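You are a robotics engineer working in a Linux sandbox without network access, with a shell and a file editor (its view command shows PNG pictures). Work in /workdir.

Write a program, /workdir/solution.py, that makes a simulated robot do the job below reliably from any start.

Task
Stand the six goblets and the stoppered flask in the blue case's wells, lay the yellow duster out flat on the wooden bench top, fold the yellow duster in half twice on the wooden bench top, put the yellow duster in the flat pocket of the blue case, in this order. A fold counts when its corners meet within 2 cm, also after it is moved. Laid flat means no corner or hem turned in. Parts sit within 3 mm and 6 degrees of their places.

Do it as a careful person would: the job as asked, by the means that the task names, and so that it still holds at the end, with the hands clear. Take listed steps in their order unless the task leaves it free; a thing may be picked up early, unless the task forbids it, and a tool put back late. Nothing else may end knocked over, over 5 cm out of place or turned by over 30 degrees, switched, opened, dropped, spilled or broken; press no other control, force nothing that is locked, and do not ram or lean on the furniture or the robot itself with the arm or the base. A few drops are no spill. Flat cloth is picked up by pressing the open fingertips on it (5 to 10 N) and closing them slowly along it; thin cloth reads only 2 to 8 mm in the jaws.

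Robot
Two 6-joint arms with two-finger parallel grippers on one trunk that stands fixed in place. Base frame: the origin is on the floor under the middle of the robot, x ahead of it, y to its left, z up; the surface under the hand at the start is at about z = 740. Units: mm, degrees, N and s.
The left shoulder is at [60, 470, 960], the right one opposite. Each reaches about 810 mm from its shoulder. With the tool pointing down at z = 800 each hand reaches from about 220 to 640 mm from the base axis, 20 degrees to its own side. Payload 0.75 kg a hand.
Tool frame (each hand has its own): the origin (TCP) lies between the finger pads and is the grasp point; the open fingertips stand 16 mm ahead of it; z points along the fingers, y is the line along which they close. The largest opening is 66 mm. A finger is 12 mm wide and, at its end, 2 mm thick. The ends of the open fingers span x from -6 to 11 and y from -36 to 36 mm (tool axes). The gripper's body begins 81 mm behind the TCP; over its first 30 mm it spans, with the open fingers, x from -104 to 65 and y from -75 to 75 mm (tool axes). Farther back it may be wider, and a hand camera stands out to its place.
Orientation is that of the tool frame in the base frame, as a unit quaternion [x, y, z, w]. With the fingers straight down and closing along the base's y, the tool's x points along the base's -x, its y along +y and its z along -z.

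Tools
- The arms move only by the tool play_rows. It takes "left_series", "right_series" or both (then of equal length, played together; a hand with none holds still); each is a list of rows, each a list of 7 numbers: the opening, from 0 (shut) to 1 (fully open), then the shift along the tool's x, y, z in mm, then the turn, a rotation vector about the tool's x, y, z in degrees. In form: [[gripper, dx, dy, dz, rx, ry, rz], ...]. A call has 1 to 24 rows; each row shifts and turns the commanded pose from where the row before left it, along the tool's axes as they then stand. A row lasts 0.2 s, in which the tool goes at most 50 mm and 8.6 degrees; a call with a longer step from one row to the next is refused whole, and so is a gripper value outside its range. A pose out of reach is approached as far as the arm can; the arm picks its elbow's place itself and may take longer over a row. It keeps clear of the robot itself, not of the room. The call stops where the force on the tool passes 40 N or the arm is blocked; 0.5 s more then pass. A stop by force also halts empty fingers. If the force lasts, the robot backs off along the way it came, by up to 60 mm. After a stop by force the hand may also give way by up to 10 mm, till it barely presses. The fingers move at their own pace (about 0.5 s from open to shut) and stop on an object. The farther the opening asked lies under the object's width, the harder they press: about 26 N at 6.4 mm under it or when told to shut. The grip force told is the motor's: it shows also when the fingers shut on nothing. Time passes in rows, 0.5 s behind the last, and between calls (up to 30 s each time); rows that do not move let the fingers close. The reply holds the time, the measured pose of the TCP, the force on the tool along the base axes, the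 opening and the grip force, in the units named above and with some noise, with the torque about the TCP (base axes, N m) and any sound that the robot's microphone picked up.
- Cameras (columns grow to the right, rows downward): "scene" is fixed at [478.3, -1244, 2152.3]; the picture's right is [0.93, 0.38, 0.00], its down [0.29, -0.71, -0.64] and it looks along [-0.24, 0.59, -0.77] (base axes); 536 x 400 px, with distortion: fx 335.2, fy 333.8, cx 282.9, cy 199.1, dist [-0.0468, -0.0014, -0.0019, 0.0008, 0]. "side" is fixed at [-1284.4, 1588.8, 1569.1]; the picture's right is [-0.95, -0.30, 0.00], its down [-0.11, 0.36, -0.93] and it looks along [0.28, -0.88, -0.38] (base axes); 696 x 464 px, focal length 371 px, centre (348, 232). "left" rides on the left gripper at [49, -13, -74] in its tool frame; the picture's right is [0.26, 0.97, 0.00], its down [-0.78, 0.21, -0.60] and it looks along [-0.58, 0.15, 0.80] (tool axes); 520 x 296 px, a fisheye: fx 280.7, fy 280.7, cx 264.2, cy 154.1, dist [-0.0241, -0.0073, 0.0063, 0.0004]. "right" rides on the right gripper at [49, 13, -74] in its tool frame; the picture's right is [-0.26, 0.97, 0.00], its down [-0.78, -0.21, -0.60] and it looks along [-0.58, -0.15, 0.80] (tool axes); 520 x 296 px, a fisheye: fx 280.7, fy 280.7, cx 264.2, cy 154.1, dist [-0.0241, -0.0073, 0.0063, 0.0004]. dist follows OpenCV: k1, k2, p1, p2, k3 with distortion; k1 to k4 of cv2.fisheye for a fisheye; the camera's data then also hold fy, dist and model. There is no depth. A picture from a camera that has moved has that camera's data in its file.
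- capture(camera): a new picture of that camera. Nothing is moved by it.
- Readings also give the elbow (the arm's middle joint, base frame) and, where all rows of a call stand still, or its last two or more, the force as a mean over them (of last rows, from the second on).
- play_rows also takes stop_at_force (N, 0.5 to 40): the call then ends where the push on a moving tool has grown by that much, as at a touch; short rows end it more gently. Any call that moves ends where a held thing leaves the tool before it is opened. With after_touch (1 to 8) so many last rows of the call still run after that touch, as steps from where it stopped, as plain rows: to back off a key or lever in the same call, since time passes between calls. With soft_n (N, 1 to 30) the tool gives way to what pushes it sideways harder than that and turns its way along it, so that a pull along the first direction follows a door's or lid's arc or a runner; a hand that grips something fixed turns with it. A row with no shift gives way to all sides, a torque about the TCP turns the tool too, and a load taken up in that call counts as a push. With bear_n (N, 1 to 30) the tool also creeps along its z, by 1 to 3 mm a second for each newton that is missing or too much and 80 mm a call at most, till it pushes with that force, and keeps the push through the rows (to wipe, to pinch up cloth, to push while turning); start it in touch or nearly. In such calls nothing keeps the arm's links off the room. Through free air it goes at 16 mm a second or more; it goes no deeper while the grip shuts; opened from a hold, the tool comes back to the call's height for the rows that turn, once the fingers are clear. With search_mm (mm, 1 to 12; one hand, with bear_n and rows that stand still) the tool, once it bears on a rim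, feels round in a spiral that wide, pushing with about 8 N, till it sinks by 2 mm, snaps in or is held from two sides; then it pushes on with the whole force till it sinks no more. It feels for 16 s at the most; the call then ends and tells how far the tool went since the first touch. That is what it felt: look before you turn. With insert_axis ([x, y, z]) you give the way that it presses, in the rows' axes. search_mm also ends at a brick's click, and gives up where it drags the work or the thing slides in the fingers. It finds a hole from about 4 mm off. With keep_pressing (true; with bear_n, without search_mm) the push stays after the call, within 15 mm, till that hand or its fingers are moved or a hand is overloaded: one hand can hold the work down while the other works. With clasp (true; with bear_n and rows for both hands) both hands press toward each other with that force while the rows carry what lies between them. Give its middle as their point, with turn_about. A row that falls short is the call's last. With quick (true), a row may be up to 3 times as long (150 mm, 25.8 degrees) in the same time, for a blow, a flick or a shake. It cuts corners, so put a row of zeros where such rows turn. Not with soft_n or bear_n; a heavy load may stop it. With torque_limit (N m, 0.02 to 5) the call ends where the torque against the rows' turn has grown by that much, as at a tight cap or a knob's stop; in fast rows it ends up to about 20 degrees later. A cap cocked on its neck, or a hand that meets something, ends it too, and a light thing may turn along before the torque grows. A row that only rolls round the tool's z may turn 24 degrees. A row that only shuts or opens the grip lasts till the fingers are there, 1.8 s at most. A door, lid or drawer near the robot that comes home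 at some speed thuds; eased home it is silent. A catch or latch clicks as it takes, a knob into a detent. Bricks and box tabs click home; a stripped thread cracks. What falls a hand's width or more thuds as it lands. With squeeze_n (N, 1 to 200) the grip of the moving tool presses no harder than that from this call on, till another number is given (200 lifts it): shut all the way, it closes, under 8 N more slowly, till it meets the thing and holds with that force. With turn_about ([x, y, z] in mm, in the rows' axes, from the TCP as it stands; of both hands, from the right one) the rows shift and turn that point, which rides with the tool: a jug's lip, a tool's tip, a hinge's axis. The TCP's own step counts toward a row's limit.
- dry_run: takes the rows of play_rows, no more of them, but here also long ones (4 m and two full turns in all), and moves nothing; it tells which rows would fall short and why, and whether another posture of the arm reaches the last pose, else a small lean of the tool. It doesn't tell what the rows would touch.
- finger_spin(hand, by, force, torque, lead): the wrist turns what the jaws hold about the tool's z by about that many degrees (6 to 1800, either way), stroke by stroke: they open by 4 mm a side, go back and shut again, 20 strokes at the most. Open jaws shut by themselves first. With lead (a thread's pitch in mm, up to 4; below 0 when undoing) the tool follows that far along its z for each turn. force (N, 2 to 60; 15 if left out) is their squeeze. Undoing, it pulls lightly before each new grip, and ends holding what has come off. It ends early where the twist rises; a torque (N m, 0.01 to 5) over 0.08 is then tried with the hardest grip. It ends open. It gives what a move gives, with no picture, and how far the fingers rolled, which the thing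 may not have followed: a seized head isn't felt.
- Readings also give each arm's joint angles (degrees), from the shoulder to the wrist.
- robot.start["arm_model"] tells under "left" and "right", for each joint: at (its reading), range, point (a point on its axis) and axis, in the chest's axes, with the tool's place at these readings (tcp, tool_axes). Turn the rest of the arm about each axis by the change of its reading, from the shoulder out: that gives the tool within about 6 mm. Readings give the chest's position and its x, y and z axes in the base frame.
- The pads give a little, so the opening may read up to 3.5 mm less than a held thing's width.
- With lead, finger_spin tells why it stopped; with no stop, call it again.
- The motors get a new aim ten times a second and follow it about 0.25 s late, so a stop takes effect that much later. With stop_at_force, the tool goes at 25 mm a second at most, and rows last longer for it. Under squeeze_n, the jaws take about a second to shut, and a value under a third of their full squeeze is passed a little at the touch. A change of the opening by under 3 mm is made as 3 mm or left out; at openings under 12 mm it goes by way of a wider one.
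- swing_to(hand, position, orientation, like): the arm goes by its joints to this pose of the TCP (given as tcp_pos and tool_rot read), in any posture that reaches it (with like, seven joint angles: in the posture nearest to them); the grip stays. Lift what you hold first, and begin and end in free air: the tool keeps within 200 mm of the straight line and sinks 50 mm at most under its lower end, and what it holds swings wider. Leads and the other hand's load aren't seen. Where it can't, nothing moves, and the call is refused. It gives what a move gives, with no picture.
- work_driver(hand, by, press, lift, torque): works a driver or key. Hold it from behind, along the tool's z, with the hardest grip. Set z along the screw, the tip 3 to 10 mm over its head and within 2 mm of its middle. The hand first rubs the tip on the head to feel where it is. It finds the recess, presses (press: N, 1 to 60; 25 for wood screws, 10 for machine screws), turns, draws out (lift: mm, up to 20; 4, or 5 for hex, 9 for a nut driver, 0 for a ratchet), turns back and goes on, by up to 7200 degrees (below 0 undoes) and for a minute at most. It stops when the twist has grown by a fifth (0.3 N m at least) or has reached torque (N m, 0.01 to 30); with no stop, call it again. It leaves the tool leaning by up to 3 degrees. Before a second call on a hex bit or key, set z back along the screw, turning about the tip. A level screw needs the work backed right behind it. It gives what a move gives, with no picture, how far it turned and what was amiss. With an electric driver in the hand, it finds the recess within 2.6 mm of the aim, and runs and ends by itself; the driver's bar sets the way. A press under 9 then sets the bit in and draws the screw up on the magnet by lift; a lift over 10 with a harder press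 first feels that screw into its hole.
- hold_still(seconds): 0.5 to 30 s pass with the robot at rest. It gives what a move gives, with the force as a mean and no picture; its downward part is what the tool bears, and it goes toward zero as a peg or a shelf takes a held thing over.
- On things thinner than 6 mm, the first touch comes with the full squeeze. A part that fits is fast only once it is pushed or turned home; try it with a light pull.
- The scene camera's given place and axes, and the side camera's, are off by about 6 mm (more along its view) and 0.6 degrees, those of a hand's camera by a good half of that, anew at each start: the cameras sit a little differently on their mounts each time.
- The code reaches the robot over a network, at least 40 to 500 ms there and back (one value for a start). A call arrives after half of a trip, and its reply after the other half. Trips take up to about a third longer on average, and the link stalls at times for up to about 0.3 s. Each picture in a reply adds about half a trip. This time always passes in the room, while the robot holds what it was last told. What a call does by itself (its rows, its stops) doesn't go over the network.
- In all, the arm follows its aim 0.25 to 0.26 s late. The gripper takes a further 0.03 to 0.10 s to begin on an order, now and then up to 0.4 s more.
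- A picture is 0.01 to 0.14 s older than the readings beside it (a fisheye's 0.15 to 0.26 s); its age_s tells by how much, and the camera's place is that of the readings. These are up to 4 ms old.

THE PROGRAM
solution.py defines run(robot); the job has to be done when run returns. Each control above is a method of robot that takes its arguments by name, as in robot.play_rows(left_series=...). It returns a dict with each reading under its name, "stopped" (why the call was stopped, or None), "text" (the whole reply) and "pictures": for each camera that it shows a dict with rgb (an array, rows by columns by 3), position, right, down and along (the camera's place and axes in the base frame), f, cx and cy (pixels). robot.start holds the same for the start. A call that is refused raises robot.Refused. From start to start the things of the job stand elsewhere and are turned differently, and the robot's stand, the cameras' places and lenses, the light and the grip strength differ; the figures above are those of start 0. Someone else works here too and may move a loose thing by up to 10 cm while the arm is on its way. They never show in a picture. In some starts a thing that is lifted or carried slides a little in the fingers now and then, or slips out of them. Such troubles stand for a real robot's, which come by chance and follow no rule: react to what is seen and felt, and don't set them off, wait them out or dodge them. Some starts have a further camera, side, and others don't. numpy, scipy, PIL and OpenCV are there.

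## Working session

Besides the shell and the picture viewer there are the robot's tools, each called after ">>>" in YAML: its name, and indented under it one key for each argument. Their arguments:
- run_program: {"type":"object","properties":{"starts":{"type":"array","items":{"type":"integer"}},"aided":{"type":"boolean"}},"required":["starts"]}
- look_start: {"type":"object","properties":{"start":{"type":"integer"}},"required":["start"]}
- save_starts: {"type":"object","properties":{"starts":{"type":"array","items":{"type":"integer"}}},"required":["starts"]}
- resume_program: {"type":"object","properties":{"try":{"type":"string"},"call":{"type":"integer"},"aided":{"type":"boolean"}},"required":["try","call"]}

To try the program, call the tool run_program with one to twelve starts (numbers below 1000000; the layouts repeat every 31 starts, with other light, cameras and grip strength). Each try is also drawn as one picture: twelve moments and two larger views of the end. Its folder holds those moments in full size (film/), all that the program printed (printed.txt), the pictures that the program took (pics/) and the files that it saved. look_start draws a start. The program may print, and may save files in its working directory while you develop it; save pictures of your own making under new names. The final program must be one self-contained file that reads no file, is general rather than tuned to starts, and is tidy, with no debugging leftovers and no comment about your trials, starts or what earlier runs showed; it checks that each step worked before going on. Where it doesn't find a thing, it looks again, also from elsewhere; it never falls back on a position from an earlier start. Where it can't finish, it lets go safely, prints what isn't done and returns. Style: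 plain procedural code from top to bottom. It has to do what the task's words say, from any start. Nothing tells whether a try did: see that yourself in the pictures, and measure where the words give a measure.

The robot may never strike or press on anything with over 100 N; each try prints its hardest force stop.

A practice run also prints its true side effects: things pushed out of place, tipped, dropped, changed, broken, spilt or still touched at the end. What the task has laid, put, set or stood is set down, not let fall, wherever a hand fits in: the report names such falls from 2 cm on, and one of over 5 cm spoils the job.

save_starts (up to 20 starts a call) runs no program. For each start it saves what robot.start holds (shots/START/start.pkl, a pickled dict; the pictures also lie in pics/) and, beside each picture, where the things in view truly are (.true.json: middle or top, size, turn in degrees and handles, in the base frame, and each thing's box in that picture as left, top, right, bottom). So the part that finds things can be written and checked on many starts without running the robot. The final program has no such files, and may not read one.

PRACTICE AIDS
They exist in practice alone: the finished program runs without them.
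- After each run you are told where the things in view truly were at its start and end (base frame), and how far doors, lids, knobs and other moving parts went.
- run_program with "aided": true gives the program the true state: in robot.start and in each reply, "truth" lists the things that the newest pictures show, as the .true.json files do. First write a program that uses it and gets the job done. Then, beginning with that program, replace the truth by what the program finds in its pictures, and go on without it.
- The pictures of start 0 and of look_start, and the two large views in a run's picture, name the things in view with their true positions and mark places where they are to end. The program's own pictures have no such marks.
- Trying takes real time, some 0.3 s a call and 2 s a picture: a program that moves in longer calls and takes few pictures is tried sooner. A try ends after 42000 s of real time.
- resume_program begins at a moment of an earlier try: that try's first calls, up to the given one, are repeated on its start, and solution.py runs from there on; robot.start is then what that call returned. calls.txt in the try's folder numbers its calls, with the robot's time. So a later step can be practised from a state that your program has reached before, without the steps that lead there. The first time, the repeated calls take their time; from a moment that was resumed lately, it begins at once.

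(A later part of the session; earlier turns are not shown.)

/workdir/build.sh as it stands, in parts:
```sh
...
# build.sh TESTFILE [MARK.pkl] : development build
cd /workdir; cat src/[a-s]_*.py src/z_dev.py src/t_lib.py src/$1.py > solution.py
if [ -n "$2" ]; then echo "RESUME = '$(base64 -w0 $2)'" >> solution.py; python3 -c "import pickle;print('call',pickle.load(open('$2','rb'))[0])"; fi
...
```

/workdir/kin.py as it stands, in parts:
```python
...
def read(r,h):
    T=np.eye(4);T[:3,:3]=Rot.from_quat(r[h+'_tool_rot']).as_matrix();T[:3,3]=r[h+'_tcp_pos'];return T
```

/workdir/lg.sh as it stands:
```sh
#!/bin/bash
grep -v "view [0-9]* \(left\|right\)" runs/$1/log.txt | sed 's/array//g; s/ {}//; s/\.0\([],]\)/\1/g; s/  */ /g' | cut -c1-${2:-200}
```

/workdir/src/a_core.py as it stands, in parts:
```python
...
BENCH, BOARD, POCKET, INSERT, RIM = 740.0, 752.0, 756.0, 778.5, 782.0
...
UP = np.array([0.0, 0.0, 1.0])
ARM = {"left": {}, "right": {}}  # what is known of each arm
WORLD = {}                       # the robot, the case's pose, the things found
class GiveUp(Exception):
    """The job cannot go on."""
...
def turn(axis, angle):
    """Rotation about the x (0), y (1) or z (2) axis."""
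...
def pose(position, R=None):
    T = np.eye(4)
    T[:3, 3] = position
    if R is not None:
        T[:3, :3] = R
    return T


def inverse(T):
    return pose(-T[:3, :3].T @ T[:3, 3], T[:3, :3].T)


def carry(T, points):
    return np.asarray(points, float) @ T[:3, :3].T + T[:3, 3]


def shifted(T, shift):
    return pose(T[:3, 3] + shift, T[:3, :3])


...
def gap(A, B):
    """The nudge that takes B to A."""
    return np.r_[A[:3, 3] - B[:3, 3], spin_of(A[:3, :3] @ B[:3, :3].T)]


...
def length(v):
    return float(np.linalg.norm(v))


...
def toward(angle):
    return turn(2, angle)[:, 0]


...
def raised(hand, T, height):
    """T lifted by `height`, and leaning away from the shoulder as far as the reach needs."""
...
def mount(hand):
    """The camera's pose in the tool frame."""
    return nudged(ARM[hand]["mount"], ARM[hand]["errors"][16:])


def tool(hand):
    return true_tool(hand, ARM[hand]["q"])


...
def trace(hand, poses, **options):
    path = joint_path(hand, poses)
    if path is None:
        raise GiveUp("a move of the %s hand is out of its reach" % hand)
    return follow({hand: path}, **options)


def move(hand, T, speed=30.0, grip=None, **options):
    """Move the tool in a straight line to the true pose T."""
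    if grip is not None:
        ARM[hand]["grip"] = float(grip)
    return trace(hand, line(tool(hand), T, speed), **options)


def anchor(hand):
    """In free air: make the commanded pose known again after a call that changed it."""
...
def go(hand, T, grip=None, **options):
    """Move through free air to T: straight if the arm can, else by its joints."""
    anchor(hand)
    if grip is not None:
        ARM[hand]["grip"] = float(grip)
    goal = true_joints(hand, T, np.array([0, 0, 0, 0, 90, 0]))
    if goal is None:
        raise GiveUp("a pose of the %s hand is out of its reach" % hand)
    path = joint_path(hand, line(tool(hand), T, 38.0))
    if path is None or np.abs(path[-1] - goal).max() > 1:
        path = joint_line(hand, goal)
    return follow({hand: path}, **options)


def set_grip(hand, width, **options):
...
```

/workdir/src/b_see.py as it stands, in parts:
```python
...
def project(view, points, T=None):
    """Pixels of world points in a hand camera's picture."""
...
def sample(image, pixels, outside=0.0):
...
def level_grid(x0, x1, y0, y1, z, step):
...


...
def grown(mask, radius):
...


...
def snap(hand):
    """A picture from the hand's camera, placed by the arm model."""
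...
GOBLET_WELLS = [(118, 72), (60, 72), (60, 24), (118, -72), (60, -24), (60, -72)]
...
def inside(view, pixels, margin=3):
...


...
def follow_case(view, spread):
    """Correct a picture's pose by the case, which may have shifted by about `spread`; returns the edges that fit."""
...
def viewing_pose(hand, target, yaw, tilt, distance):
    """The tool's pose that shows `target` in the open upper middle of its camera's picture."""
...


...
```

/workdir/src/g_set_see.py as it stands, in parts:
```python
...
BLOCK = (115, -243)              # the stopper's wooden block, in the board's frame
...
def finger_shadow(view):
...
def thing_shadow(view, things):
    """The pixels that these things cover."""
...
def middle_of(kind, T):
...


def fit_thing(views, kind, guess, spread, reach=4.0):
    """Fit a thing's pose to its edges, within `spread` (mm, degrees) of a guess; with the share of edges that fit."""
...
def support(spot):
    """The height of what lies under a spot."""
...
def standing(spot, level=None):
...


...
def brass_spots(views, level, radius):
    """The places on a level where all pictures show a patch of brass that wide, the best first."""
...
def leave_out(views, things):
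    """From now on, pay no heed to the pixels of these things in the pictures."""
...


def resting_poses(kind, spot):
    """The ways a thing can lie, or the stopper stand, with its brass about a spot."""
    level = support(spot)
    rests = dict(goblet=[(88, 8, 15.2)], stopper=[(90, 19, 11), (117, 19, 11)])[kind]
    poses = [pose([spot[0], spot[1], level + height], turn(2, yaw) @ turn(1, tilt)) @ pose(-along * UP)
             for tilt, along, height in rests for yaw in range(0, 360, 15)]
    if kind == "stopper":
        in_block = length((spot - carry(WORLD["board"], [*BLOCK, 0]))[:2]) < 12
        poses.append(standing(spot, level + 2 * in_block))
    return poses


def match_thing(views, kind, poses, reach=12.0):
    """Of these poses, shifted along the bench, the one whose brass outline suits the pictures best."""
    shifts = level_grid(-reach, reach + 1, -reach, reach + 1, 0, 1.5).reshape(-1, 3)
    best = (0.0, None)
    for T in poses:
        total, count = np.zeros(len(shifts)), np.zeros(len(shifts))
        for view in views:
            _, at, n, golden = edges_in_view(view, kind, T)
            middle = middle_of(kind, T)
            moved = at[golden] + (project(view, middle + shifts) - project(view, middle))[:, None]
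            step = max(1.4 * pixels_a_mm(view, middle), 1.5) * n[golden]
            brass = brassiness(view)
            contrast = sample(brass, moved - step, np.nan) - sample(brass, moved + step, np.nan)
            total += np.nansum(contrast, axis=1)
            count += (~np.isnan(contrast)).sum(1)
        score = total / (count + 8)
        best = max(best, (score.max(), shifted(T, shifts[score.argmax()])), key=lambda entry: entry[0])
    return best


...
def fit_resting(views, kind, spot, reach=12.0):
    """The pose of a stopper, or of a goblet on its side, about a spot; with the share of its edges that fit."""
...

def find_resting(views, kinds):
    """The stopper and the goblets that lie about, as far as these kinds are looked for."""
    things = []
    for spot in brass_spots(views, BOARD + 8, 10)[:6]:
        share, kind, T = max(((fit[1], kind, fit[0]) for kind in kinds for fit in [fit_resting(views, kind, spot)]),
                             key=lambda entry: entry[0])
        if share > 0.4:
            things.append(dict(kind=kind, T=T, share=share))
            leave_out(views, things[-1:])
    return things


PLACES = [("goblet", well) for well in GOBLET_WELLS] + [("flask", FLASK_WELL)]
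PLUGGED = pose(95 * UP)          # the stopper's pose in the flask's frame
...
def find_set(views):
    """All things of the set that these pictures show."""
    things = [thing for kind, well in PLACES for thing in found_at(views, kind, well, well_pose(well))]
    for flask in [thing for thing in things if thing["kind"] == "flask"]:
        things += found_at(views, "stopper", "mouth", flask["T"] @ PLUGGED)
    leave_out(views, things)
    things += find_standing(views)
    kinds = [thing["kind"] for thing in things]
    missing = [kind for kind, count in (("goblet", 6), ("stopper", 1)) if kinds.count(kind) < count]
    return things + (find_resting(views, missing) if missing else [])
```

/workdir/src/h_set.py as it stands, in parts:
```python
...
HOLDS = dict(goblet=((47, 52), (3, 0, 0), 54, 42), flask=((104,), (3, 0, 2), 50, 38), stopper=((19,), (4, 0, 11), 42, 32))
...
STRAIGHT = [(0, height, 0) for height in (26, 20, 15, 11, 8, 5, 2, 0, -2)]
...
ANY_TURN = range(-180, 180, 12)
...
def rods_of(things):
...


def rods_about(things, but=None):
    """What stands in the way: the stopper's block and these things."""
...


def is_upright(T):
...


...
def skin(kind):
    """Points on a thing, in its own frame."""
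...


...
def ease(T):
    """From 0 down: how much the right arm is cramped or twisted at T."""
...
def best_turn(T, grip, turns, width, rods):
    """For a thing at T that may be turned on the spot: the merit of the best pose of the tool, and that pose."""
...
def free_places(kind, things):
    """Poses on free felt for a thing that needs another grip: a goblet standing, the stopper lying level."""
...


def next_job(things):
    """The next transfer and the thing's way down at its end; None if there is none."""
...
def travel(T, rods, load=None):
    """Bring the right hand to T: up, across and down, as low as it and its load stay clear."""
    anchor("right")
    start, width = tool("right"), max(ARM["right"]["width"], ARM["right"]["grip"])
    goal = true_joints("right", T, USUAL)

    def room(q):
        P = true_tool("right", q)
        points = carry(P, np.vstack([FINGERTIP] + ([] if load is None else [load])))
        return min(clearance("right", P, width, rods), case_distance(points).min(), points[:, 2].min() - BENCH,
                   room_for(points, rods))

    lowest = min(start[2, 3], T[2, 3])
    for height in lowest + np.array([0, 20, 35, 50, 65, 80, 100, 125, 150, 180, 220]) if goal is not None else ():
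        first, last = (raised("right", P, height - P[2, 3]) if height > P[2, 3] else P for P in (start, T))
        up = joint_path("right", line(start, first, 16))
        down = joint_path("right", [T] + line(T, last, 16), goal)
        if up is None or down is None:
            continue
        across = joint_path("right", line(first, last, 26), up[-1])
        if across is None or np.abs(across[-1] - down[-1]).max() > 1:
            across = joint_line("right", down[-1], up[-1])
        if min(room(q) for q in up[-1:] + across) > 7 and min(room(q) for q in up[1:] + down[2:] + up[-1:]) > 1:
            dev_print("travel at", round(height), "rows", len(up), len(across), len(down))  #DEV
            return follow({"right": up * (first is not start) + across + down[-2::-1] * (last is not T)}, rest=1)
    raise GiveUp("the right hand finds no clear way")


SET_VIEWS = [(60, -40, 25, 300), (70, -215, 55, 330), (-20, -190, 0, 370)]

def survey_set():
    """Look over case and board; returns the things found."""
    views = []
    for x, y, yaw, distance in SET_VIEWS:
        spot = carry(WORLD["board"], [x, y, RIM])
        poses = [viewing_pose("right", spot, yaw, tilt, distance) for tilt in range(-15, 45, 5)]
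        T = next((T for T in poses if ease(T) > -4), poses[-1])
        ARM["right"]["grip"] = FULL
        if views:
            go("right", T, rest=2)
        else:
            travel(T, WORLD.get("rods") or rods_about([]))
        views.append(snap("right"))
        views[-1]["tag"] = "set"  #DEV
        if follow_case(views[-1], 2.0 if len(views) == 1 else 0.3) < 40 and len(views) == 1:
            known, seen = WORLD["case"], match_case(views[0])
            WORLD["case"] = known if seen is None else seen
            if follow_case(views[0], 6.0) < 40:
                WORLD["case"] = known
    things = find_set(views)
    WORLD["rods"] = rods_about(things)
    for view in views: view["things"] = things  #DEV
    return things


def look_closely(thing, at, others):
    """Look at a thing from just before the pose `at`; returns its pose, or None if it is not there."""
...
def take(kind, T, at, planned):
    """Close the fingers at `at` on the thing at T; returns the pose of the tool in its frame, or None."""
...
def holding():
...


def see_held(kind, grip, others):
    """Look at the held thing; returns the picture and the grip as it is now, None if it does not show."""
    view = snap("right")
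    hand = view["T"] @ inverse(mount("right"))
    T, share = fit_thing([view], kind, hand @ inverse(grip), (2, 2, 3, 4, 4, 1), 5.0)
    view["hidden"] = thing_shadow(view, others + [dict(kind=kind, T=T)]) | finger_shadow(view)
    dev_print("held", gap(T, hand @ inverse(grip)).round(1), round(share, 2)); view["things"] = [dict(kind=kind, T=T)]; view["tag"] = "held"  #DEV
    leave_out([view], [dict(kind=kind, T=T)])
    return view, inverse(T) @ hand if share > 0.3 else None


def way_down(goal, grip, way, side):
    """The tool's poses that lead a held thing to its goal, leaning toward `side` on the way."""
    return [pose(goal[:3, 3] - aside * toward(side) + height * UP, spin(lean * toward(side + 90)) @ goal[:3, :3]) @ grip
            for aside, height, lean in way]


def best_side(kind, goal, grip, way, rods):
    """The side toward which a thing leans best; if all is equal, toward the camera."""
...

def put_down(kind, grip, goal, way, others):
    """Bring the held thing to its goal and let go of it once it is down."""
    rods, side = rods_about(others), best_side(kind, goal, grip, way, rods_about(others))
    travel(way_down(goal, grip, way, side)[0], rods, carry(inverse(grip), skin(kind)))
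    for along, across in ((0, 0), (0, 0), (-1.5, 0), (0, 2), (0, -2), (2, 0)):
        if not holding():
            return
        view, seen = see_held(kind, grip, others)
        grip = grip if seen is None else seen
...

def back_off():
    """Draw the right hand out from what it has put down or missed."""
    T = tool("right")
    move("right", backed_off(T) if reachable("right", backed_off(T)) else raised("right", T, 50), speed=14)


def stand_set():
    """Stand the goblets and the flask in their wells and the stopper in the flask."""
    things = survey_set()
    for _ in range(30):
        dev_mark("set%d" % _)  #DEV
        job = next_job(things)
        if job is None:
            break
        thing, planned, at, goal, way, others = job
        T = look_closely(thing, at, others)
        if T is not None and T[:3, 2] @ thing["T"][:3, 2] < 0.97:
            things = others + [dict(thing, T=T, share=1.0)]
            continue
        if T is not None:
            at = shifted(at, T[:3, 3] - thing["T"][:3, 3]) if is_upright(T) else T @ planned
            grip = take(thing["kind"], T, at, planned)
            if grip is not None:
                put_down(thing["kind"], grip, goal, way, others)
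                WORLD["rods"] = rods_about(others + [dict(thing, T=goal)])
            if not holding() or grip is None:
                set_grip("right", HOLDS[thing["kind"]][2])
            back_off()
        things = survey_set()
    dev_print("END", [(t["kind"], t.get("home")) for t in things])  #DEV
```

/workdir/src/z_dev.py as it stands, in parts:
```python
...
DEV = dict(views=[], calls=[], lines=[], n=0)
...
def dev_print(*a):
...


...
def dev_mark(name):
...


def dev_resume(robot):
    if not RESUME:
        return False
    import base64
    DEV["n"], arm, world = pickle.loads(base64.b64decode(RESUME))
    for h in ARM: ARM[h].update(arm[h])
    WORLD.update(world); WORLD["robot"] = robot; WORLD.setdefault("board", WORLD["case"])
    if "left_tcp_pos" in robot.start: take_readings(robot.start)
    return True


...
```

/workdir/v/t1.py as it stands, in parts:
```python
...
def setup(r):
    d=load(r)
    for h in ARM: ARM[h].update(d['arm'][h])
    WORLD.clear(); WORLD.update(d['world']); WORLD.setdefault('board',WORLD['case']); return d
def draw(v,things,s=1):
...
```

View /workdir/v/a.png

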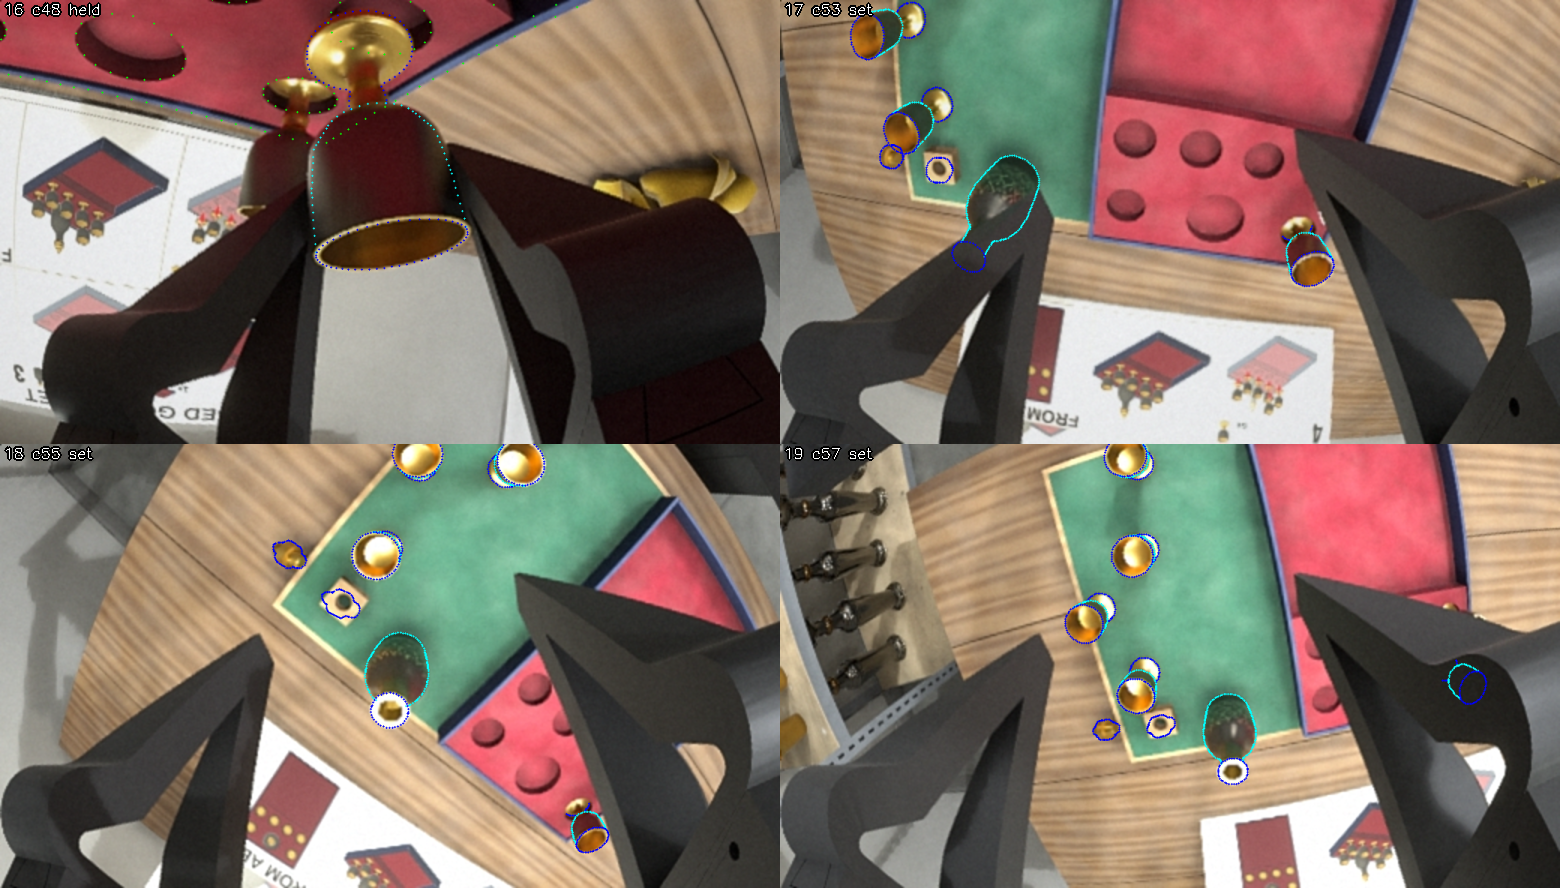

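```bash
cd /workdir
cd v && cat > cov.py <<'E'
from t1 import *
import itertools
d=setup('035_start2'); v0=d['views'][7]; F=grown(ARM['right']['fingers'],6); ARM['right']['errors'][:]=0
def vis(spec,by,P):
    x,y,yaw,dist=spec; B=pose([445,by+93,0]); spot=carry(B,[x,y,RIM])
    poses=[viewing_pose("right",spot,yaw,t,dist) for t in range(-15,45,5)]
    T=next((T for T in poses if ease(T)>-4),None)
    if T is None: return None,None
    px=project(v0,carry(B,P),T@mount('right'))
    return inside(v0,px,6)&(sample(np.float32(F),px)==0),T
ring=np.array([toward(a) for a in range(0,360,45)])
W=np.array([[[x,y,0]+r*ring+h*UP for h,r in ((828,17),(795,12))] for x,y in GOBLET_WELLS]+[[[118,0,0]+r*ring+h*UP for h,r in ((895,12),(800,25))]]).reshape(7,-1,3)
G=level_grid(-200,241,-430,-110,760,20.).reshape(-1,3); G=np.stack([G,G+50*UP],1)
PK=level_grid(-140,21,-80,81,770,20.).reshape(-1,3); PK=np.stack([PK,PK+40*UP],1)
if __name__=="__main__":
  res=[]
  for spec in itertools.product((60,90,120,150),(-60,-30,0,30),(-15,0,15,30,45,60),(280,320,360)):
    o=[vis(spec,by,W) for by in (-110,-160,-210)]
    if any(a is None for a,_ in o): continue
    res.append((min(a.mean(1).min() for a,_ in o),min(a.mean() for a,_ in o),spec,[round(np.degrees(np.arccos(-T[2,2]))) for _,T in o],o[0][1][:3,3].round()))
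  for r in sorted(res,key=lambda r:(-r[0],-r[1],r[2][3]))[:14]: print(r)
  res=[]
  for spec in itertools.product((-40,0,40,80,120,160),(-300,-260,-220,-180),(-30,0,30,60),(340,380)):
    o=[vis(spec,by,G) for by in (-110,-160,-210)]
    if any(a is None for a,_ in o): continue
    res.append((spec,np.concatenate([a.all(1) for a,_ in o])))
  core=np.tile((abs(G[:,0,0])<165)&(G[:,0,1]>-380),3)
  best=sorted(((((a|b).mean()+2*(a|b)[core].mean()+0.5*(a&b)[core].mean()),s,t,(a|b).mean().round(2),(a|b)[core].mean().round(3),(a&b)[core].mean().round(2)) for (s,a),(t,b) in itertools.combinations(res,2)),reverse=True)[:8]
  for b in best: print(b)
E
python3 cov.py
```

```text
(np.float64(1.0), np.float64(1.0), (60, -60, 60, 320), [0, 5, 10], array([ 450., -137.,  999.]))
(np.float64(1.0), np.float64(1.0), (60, -60, 60, 360), [0, 5, 10], array([ 438., -149., 1035.]))
(np.float64(1.0), np.float64(1.0), (60, -30, 45, 360), [0, 5, 5], array([ 422.,  -99., 1035.]))
(np.float64(1.0), np.float64(1.0), (60, -30, 60, 360), [0, 5, 5], array([ 438., -119., 1035.]))
(np.float64(1.0), np.float64(1.0), (60, 0, 60, 360), [5, 0, 5], array([ 427., -107., 1026.]))
(np.float64(1.0), np.float64(1.0), (60, 30, 60, 360), [5, 0, 0], array([ 427.,  -77., 1026.]))
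(np.float64(1.0), np.float64(1.0), (90, 0, 60, 360), [5, 0, 0], array([ 457., -107., 1026.]))
(np.float64(1.0), np.float64(1.0), (90, 30, 45, 360), [10, 5, 0], array([ 422.,  -69., 1015.]))
(np.float64(1.0), np.float64(1.0), (90, 30, 60, 360), [10, 5, 0], array([ 447.,  -95., 1015.]))
(np.float64(0.9375), np.float64(0.9910714285714286), (90, 30, 45, 320), [10, 5, 0], array([440., -56., 982.]))
(np.float64(0.9375), np.float64(0.9910714285714286), (150, 30, 15, 320), [20, 15, 10], array([447.,  -8., 959.]))
(np.float64(0.9375), np.float64(0.9910714285714286), (120, 30, 30, 360), [10, 10, 5], array([ 434.,  -37., 1015.]))
(np.float64(0.9375), np.float64(0.9910714285714286), (150, 30, 15, 360), [20, 15, 10], array([419., -11., 987.]))
(np.float64(0.9375), np.float64(0.9821428571428571), (60, -60, 60, 280), [0, 5, 10], array([ 461., -125.,  962.]))
(np.float64(3.353383828447767), (-40, -300, 30, 380), (0, -180, -30, 380), np.float64(0.99), np.float64(1.0), np.float64(0.73))
(np.float64(3.339796871926028), (-40, -300, 30, 380), (-40, -180, -30, 380), np.float64(0.98), np.float64(1.0), np.float64(0.73))
(np.float64(3.3330218374975407), (-40, -260, 30, 380), (0, -180, -30, 380), np.float64(0.99), np.float64(0.995), np.float64(0.71))
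(np.float64(3.3262345071807986), (-40, -300, 30, 380), (-40, -220, -30, 380), np.float64(0.99), np.float64(0.995), np.float64(0.69))
(np.float64(3.3194225850875467), (-40, -220, 0, 380), (-40, -180, -30, 380), np.float64(0.96), np.float64(0.982), np.float64(0.79))
(np.float64(3.316729785559709), (-40, -260, 30, 380), (-40, -220, -30, 380), np.float64(0.99), np.float64(1.0), np.float64(0.66))
(np.float64(3.3167174896714537), (-40, -260, 30, 380), (-40, -180, -30, 380), np.float64(0.97), np.float64(0.995), np.float64(0.71))
(np.float64(3.3162748376942752), (-40, -220, 30, 380), (0, -180, -30, 380), np.float64(0.98), np.float64(1.0), np.float64(0.67))
```

```bash
cd /workdir && python3 - <<'E'
s=open('src/g_set_see.py').read()
s=s.replace('''    level = support(spot)
    rests = dict''','''    level = support(spot)
    if length((spot - carry(WORLD["board"], [*BLOCK, 0]))[:2]) < 20:
        return [standing(carry(WORLD["board"], [*BLOCK, 0]), level + 2)] * (kind == "stopper")
    rests = dict''')
a=s.index('    if kind == "stopper":\n        in_block'); b=s.index('def match_thing')
s=s[:a]+'''    return poses + [standing(spot)] * (kind == "stopper")


'''+s[b:]
a=s.index('def find_resting'); b=s.index('PLACES =')
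s=s[:a]+'''def find_resting(views, missing):
    """The likeliest of what lies about for the missing kinds; less likely where a close look found nothing."""
    things = []
    for spot in brass_spots(views, BOARD + 8, 10)[:7]:
        share, kind, T = max(((fit[1], kind, fit[0]) for kind in set(missing) for fit in [fit_resting(views, kind, spot)]),
                             key=lambda entry: entry[0])
        if share > 0.4:
            share -= 0.15 * sum(length(middle_of(kind, T) - miss) < 15 for miss in WORLD["misses"])
            things.append(dict(kind=kind, T=T, share=share))
            leave_out(views, things[-1:])
    things.sort(key=lambda thing: -thing["share"])
    return [thing for kind in set(missing) for thing in [t for t in things if t["kind"] == kind][:missing.count(kind)]]


'''+s[b:]
s=s.replace('''    missing = [kind for kind, count in (("goblet", 6), ("stopper", 1)) if kinds.count(kind) < count]''','''    missing = ["goblet"] * (6 - kinds.count("goblet")) + ["stopper"] * (1 - kinds.count("stopper"))''')
open('src/g_set_see.py','w').write(s)

s=open('src/a_core.py').read()
s=s.replace('''    WORLD["robot"] = robot
''','''    WORLD.update(robot=robot, misses=[])
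''')
open('src/a_core.py','w').write(s)
s=open('src/z_dev.py').read()
s=s.replace('WORLD.setdefault("board", WORLD["case"])','WORLD.setdefault("board", WORLD["case"]); WORLD.setdefault("misses", [])')
open('src/z_dev.py','w').write(s)
s=open('v/t1.py').read()
s=s.replace("WORLD.setdefault('board',WORLD['case']);","WORLD.setdefault('board',WORLD['case']); WORLD['misses']=[];")
open('v/t1.py','w').write(s)

s=open('src/h_set.py').read()
s=s.replace('''        if min(room(q) for q in up[-1:] + across) > 7 and min(room(q) for q in up[1:] + down[2:] + up[-1:]) > 1:
''','''        if all(room(q) > least for path, least in ((up[-1:] + across, 7), (up[1:], first_room), (down[2:], last_room))
               for q in path):
''')
s=s.replace('''    lowest = min(start[2, 3], T[2, 3])
    for height in lowest + np.array([0, 20, 35, 50, 65, 80, 100, 125, 150, 180, 220]) if goal is not None else ():
''','''    if goal is None:
        raise GiveUp("a pose of the right hand is out of its reach")
    first_room, last_room = (min(room(q) - 2, 1) for q in (ARM["right"]["q"], goal))
    for height in min(start[2, 3], T[2, 3]) + np.array([0, 20, 35, 50, 65, 80, 100, 125, 150, 180, 220]):
''')
s=s.replace('''SET_VIEWS = [(60, -40, 25, 300), (70, -215, 55, 330), (-20, -190, 0, 370)]''',
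'''# Where to look: the frame and the spot in it, the camera's heading and its distance.
SET_VIEWS = [("case", 120, 30, 20, 350), ("case", 90, 30, 55, 340), ("board", -30, -290, 30, 370), ("board", 0, -180, -25, 370)]''')
s=s.replace('''    for x, y, yaw, distance in SET_VIEWS:
        spot = carry(WORLD["board"], [x, y, RIM])''','''    for frame, x, y, yaw, distance in SET_VIEWS:
        spot = carry(WORLD[frame], [x, y, RIM])''')
a=s.index('def see_held'); b=s.index('def way_down')
s=s[:a]+'''def see_held(load, others):
    """Look at the held thing and note how it lies in the fingers now; returns the picture."""
    view, kind = snap("right"), load["kind"]
    hand = view["T"] @ inverse(mount("right"))
    T, share = fit_thing([view], kind, hand @ inverse(load["grip"]), (2, 2, 3, 4, 4, 1), 5.0)
    if share < 0.4:
        pad = pose(HOLDS[kind][1])
        slid = [hand @ pad @ pose([0, 0, 0], turn(1, angle)) @ inverse(load["grip"] @ pad) @ pose(down * UP)
                for angle in range(-30, 31, 10) for down in (-6, 0, 6)]
        T, share = max((fit_thing([view], kind, guess, (3, 3, 3, 5, 5, 1), 5.0) for guess in slid), key=lambda fit: fit[1])
    dev_print("held", gap(T, hand @ inverse(load["grip"])).round(1), round(share, 2)); view["things"] = [dict(kind=kind, T=T)]; view["tag"] = "held"  #DEV
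    if share > 0.3:
        load["grip"] = inverse(T) @ hand
    leave_out([view], [dict(kind=kind, T=T)])
    view["hidden"] = thing_shadow(view, others + [dict(kind=kind, T=T)]) | finger_shadow(view)
    return view


'''+s[b:]
a=s.index('def put_down'); b=s.index('def back_off')
s=s[:a]+'''def goal_in_view(view, goal, others):
    """Where a goal in a well or in the flask's mouth lies for the arm, as a picture from above it shows."""
    if goal[2, 3] > RIM:
        flask = next(other["T"] for other in others if other["kind"] == "flask")
        T, share = fit_thing([view], "flask", flask, (2, 2, 1, 0.5, 0.5, 0.5), 4.0)
        dev_print(" flask", gap(T, flask).round(1), round(share, 2)); view["things"].append(dict(kind="flask", T=T))  #DEV
        return carry(T, PLUGGED[:3, 3]) if share > 0.3 else goal[:3, 3]
    modelled, case = view["T"], WORLD["case"]
    follow_case(view, 1.0)
    goal[:] = WORLD["case"] @ inverse(case) @ goal
    view["seen"] = view["T"]; seen = view["T"]; view["T"] = modelled; return carry(modelled @ inverse(seen), goal[:3, 3])  #DEV
    return carry(modelled @ inverse(view["T"]), goal[:3, 3])


def put_down(load, goal, way, others):
    """Bring the held thing to its goal and let go of it there; it stays in the hand if it will not go down."""
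    kind, rods = load["kind"], rods_about(others)
    side = best_side(kind, goal, load["grip"], way, rods)
    travel(way_down(goal, load["grip"], way, side)[0], rods, carry(inverse(load["grip"]), skin(kind)))
    for along, across in ((0, 0), (0, 0), (-1.5, 0), (0, 2), (0, -2), (2, 0)):
        if not holding():
            return
        view = see_held(load, others)
        spot = goal_in_view(view, goal, others) if goal[2, 3] > BOARD + 13 else goal[:3, 3]
        poses = way_down(pose(spot + turn(2, side) @ [along, across, 0], goal[:3, :3]), load["grip"], way, side)
        dev_print(" side", side, "aim", (spot - goal[:3, 3]).round(1), along, across)  #DEV
        why = trace("right", poses, rest=1)
        above = (tool("right") @ inverse(load["grip"]))[2, 3] - spot[2]
        dev_print(" down", ((tool("right") @ inverse(load["grip"]))[:3, 3] - spot) @ turn(2, side), ARM["right"]["force"], ARM["right"]["width"])  #DEV
        if above < 3.5 and not why:
            load.clear()
            set_grip("right", HOLDS[kind][3])
            WORLD["rods"] = rods + rods_of([dict(kind=kind, T=goal)])
            return
        if why:
            move("right", raised("right", tool("right"), 12))
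            anchor("right")
        move("right", poses[0], speed=8, rest=1)
        if above > 15:
            return


def set_aside(load, others):
    """Put a held thing that did not go into its place down on free felt."""
    for spot in free_places(load["kind"], others):
        _, leave = best_turn(spot, load["grip"], ANY_TURN, HOLDS[load["kind"]][3], rods_about(others))
        if leave is not None:
            return put_down(load, leave @ inverse(load["grip"]), STRAIGHT, others)


'''+s[b:]
a=s.index('def stand_set')
s=s[:a]+'''def transfer(thing, planned, at, goal, way, others):
    """Take a thing and put it down at its goal. Returns the things anew if it lay otherwise than planned."""
    kind, load = thing["kind"], {}
    T = look_closely(thing, at, others)
    if T is None:
        WORLD["misses"].append(middle_of(kind, thing["T"]))
        return None
    if T[:3, 2] @ thing["T"][:3, 2] < 0.97:
        return others + [dict(thing, T=T, share=1.0)]
    grip = take(kind, T, shifted(at, T[:3, 3] - thing["T"][:3, 3]) if is_upright(T) else T @ planned, planned)
    if grip is not None:
        load.update(kind=kind, grip=grip)
        try:
            put_down(load, goal, way, others)
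        except GiveUp as trouble:
            dev_print("trouble", trouble)  #DEV
            print("The %s did not go into its place: %s." % (kind, trouble))
        if load and holding():
            set_aside(load, others)
        if load and holding():
            raise GiveUp("the %s in the right hand cannot be put down" % kind)
    if grip is None or load:
        set_grip("right", HOLDS[kind][2])
    back_off()
    return None


def stand_set():
    """Stand the goblets and the flask in their wells and the stopper in the flask."""
    things = survey_set()
    for _ in range(30):
        dev_mark("set%d" % _)  #DEV
        job = next_job(things)
        if job is None:
            break
        things = transfer(*job) or survey_set()
    dev_print("END", [(t["kind"], t.get("home")) for t in things])  #DEV
'''
open('src/h_set.py','w').write(s)
E
./build.sh t_set
cat > ls.sh <<'E'
#!/bin/bash
# compact log of the set phase: places on one line
./lg.sh $1 400 | grep -v "goblet \[.*\] \[\|flask \[.*\] \[\|False\|travel at\|\] case [0-9]\|resting" | awk '/ place /{sub(/^\[[^]]*\] place /,""); sub(/\[.*\]/,"/"); gsub(/ /,""); p=p" "$0; next} {if(p!=""){print "  P"p; p=""} print}' | grep -v "\] at \[\| side " | cut -c1-${2:-170}
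E
chmod +x ls.sh
```

```text
(no output)
```

>>> run_program:
  starts: [2,4]
  aided: true

```text
start 2: the program ran to its end; ended at 1069 s after 620 calls; force stops 0; side effects: none; picture: runs/036_start2/film.png
truly, at the start (base frame, mm): small goblet middle [305.0, -217.0, 782.0], turned -112.0 degrees; small goblet middle [479.0, -200.0, 782.0], turned -168.0 degrees; small goblet middle [372.0, -164.0, 782.0], turned -90.0 degrees; small goblet middle [386.0, -233.0, 782.0], turned 71.0 degrees; small goblet middle [505.0, -263.0, 782.0], turned -132.0 degrees; small goblet middle [431.0, -289.0, 782.0], turned -109.0 degrees; engraved flask middle [569.0, -190.0, 805.0], turned -136.0 degrees; flask stopper middle [563.0, -327.0, 751.0], turned -158.0 degrees; yellow duster middle [533.0, 387.0, 755.0], its own corners [[471.0, 319.0, 741.0], [438.0, 377.0, 758.0], [609.0, 474.0, 741.0], [569.0, 309.0, 748.0]], 31% lying open; wooden bench top top [630.0, 110.0, 740.0], turned 90.0 degrees; flat pocket of the blue case top [385.0, -17.0, 756.0], turned 90.0 degrees; goblet set board middle [445.0, -110.0, 753.0], turned -90.0 degrees; blue presentation case middle [445.0, -17.0, 767.0], turned -90.0 degrees
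truly, at the end (base frame, mm): small goblet middle [305.0, -217.0, 782.0], turned -112.0 degrees; small goblet middle [550.0, 50.0, 798.0], turned -66.0 degrees; small goblet middle [368.0, 8.0, 774.0], turned -11.0 degrees; small goblet middle [386.0, -233.0, 782.0], turned 71.0 degrees; small goblet middle [492.0, 50.0, 798.0], turned -30.0 degrees; small goblet middle [431.0, -289.0, 782.0], turned -109.0 degrees; engraved flask middle [569.0, -190.0, 805.0], turned -136.0 degrees; flask stopper middle [562.0, -327.0, 751.0], turned -159.0 degrees; yellow duster middle [533.0, 387.0, 755.0], its own corners [[471.0, 319.0, 741.0], [438.0, 377.0, 758.0], [609.0, 474.0, 741.0], [569.0, 309.0, 748.0]], 31% lying open; wooden bench top top [630.0, 110.0, 740.0], turned 90.0 degrees; flat pocket of the blue case top [374.0, -25.0, 756.0], turned 91.0 degrees; goblet set board middle [445.0, -110.0, 753.0], turned -90.0 degrees; blue presentation case middle [434.0, -24.0, 767.0], turned -89.0 degrees
The goblet did not go into its place: a move of the right hand is out of its reach.
The goblet did not go into its place: a move of the right hand is out of its reach.

start 4: the program ran to its end; ended at 1089 s after 591 calls; force stops 0; side effects: none; picture: runs/036_start4/film.png
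truly, at the start (base frame, mm): small goblet middle [295.0, -262.0, 782.0], turned -166.0 degrees; small goblet middle [303.0, -333.0, 782.0], turned -4.0 degrees; small goblet middle [498.0, -204.0, 782.0], turned -86.0 degrees; small goblet middle [410.0, -313.0, 782.0], turned 13.0 degrees; small goblet middle [443.0, -256.0, 782.0], turned 39.0 degrees; small goblet middle [549.0, -399.0, 756.0], turned -2.0 degrees; engraved flask middle [587.0, -225.0, 805.0], turned 38.0 degrees; flask stopper middle [487.0, -391.0, 751.0], turned 5.0 degrees; yellow duster middle [582.0, 328.0, 755.0], its own corners [[500.0, 244.0, 751.0], [493.0, 325.0, 741.0], [648.0, 371.0, 741.0], [619.0, 240.0, 741.0]], 29% lying open; wooden bench top top [630.0, 60.0, 740.0], turned 90.0 degrees; flat pocket of the blue case top [385.0, -67.0, 756.0], turned 90.0 degrees; goblet set board middle [445.0, -160.0, 753.0], turned -90.0 degrees; blue presentation case middle [445.0, -67.0, 767.0], turned -90.0 degrees
truly, at the end (base frame, mm): small goblet middle [295.0, -262.0, 782.0], turned -166.0 degrees; small goblet middle [303.0, -333.0, 782.0], turned -4.0 degrees; small goblet middle [477.0, -18.0, 798.0], turned -117.0 degrees; small goblet middle [410.0, -313.0, 782.0], turned 13.0 degrees; small goblet middle [535.0, -13.0, 798.0], turned 17.0 degrees; small goblet middle [549.0, -399.0, 756.0], turned -2.0 degrees; engraved flask middle [587.0, -225.0, 805.0], turned 38.0 degrees; flask stopper middle [487.0, -391.0, 751.0], turned 5.0 degrees; yellow duster middle [582.0, 328.0, 755.0], its own corners [[500.0, 244.0, 751.0], [493.0, 325.0, 741.0], [648.0, 371.0, 741.0], [619.0, 240.0, 741.0]], 29% lying open; wooden bench top top [630.0, 60.0, 740.0], turned 90.0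 degrees; flat pocket of the blue case top [363.0, -98.0, 756.0], turned 94.0 degrees; goblet set board middle [445.0, -160.0, 753.0], turned -90.0 degrees; blue presentation case middle [423.0, -94.0, 767.0], turned -86.0 degrees; goblet set leaflet middle [775.0, -148.0, 873.0], turned -89.0 degrees
The goblet did not go into its place: a move of the right hand is out of its reach.
```

```bash
cd /workdir && ./ls.sh 036_start4 130 | head -48; cd v && python3 sh.py 036_start4 2 1.5 set 8 4
```

```text
[17 23s] MARK calr call 17
[25 34s] MARK set0 call 25
[25 34s] plan 18.9 ['goblet', (([ 510., -198., 806.]), 72, 40), (([574., 12., 822.]), 48, 40)]
[28 44s] take goblet [-0.2 2. -1.2 -0.4 0.1 -0. ] 0.86
[30 47s] shut 31.9 [ 1.4 -0. 0.6 -0.3 -0.4 0. ]
[32 51s] held [ 0. -0.6 0.5 0.2 1. -0. ] 0.77
[33 55s] down [ 0.2 -0.1 -0.8] [-14.6 -13.1 4. ] 31.9
  P (118,72)0.57/1.8
[43 70s] MARK set1 call 43
[43 70s] plan 20.5 ['goblet', (([ 457., -250., 805.]), 60, 25), (([514., 11., 821.]), 48, 25)]
[46 80s] take goblet [-1.4 0.3 0.7 -0.1 -0.1 0. ] 0.89
[49 85s] shut 32.1 [ 0. 0.8 -0.4 0.1 0.1 0.4]
[51 89s] held [ 2.6 2. -1.5 0.3 -0.6 -0. ] 0.75
[52 93s] down [ 0.4 0.5 -1.1] [-12.7 -14.3 1.4] 32.1
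  P (118,72)0.63/2.5 (60,72)0.58/4.6
[62 107s] MARK set2 call 62
[62 107s] plan 23.4 ['goblet', (([513., 11., 817.]), 48, 21), (([513., 9., 821.]), 48, 25)]
[65 114s] take goblet [ 0.6 0.8 1.2 0.2 -0.2 0. ] 0.54
[67 117s] shut 32.1 [ 1. 1.3 -3.4 0.2 -0.1 0.1]
[69 120s] held [ 0.8 0.6 4. 2.2 -1.6 0. ] 0.7
[70 124s] down [-1.1 -0.6 -1.7] [-14.9 -16.6 1.5] 32.1
  P (118,72)0.62/2.7 (60,72)0.55/4.3
[80 138s] MARK set3 call 80
[80 138s] plan 23.5 ['goblet', (([512., 9., 812.]), 48, 22), (([510., 8., 816.]), 48, 25)]
[83 145s] take goblet [ 0.1 0.1 0.3 -0. -0.2 0. ] 0.49
[86 151s] shut 31.3 [-0.3 0.3 0.1 -0.1 -0. -0. ]
[88 153s] held [ 3.6 0.2 3.1 1.5 -4. -0.1] 0.8
[89 157s] down [-0.9 1.3 -1.1] [-14.5 -16.6 2.2] 31.3
  P (118,72)0.62/2.8 (60,72)0.53/4.5
[99 172s] MARK set4 call 99
[99 172s] plan 23.5 ['goblet', (([511., 8., 812.]), 48, 21), (([510., 7., 816.]), 48, 25)]
[102 179s] take goblet [ 0.1 0.4 0.9 0.1 -0.2 0. ] 0.51
[105 184s] shut 31.9 [ 0.5 1.1 1.2 0.2 -0.2 -0.1]
[107 186s] held [ 4.2 1.4 2.8 1.8 -3.9 -0.1] 0.81
[108 190s] down [ 1. 1.1 -0.5] [-15.2 -15.6 0.8] 31.9
  P (118,72)0.59/2.3 (60,72)0.59/4.5
[118 205s] MARK set5 call 118
[118 205s] plan 23.5 ['goblet', (([510., 7., 812.]), 48, 22), (([509., 6., 816.]), 48, 25)]
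[121 212s] take goblet [ 0.3 0.1 1.4 0.3 -0.3 0. ] 0.72
[124 218s] shut 31.3 [ 1.2 -0.3 0.5 0.1 -0.3 -0.1]
[126 220s] held [0.7 2.3 3.6 4.9 0.8 0. ] 0.72
[127 224s] down [ 0.7 0.9 -0.6] [-13.2 -16.2 1.8] 31.3
  P (118,72)0.57/1.9 (60,72)0.58/5.4
[137 238s] MARK set6 call 137
[137 238s] plan 19.2 ['goblet', (([567., 7., 820.]), 24, 34), (([565., 7., 822.]), 24, 40)]
[140 245s] take goblet [-0.3 1.5 -0. -0.1 -0.1 0. ] 0.64
[143 250s] shut 31.9 [-0.1 0.7 -3. -0.3 0.2 0.5]
[145 253s] held [ 4.5 -0. 1.8 1.7 -6. -0.1] 0.59
```

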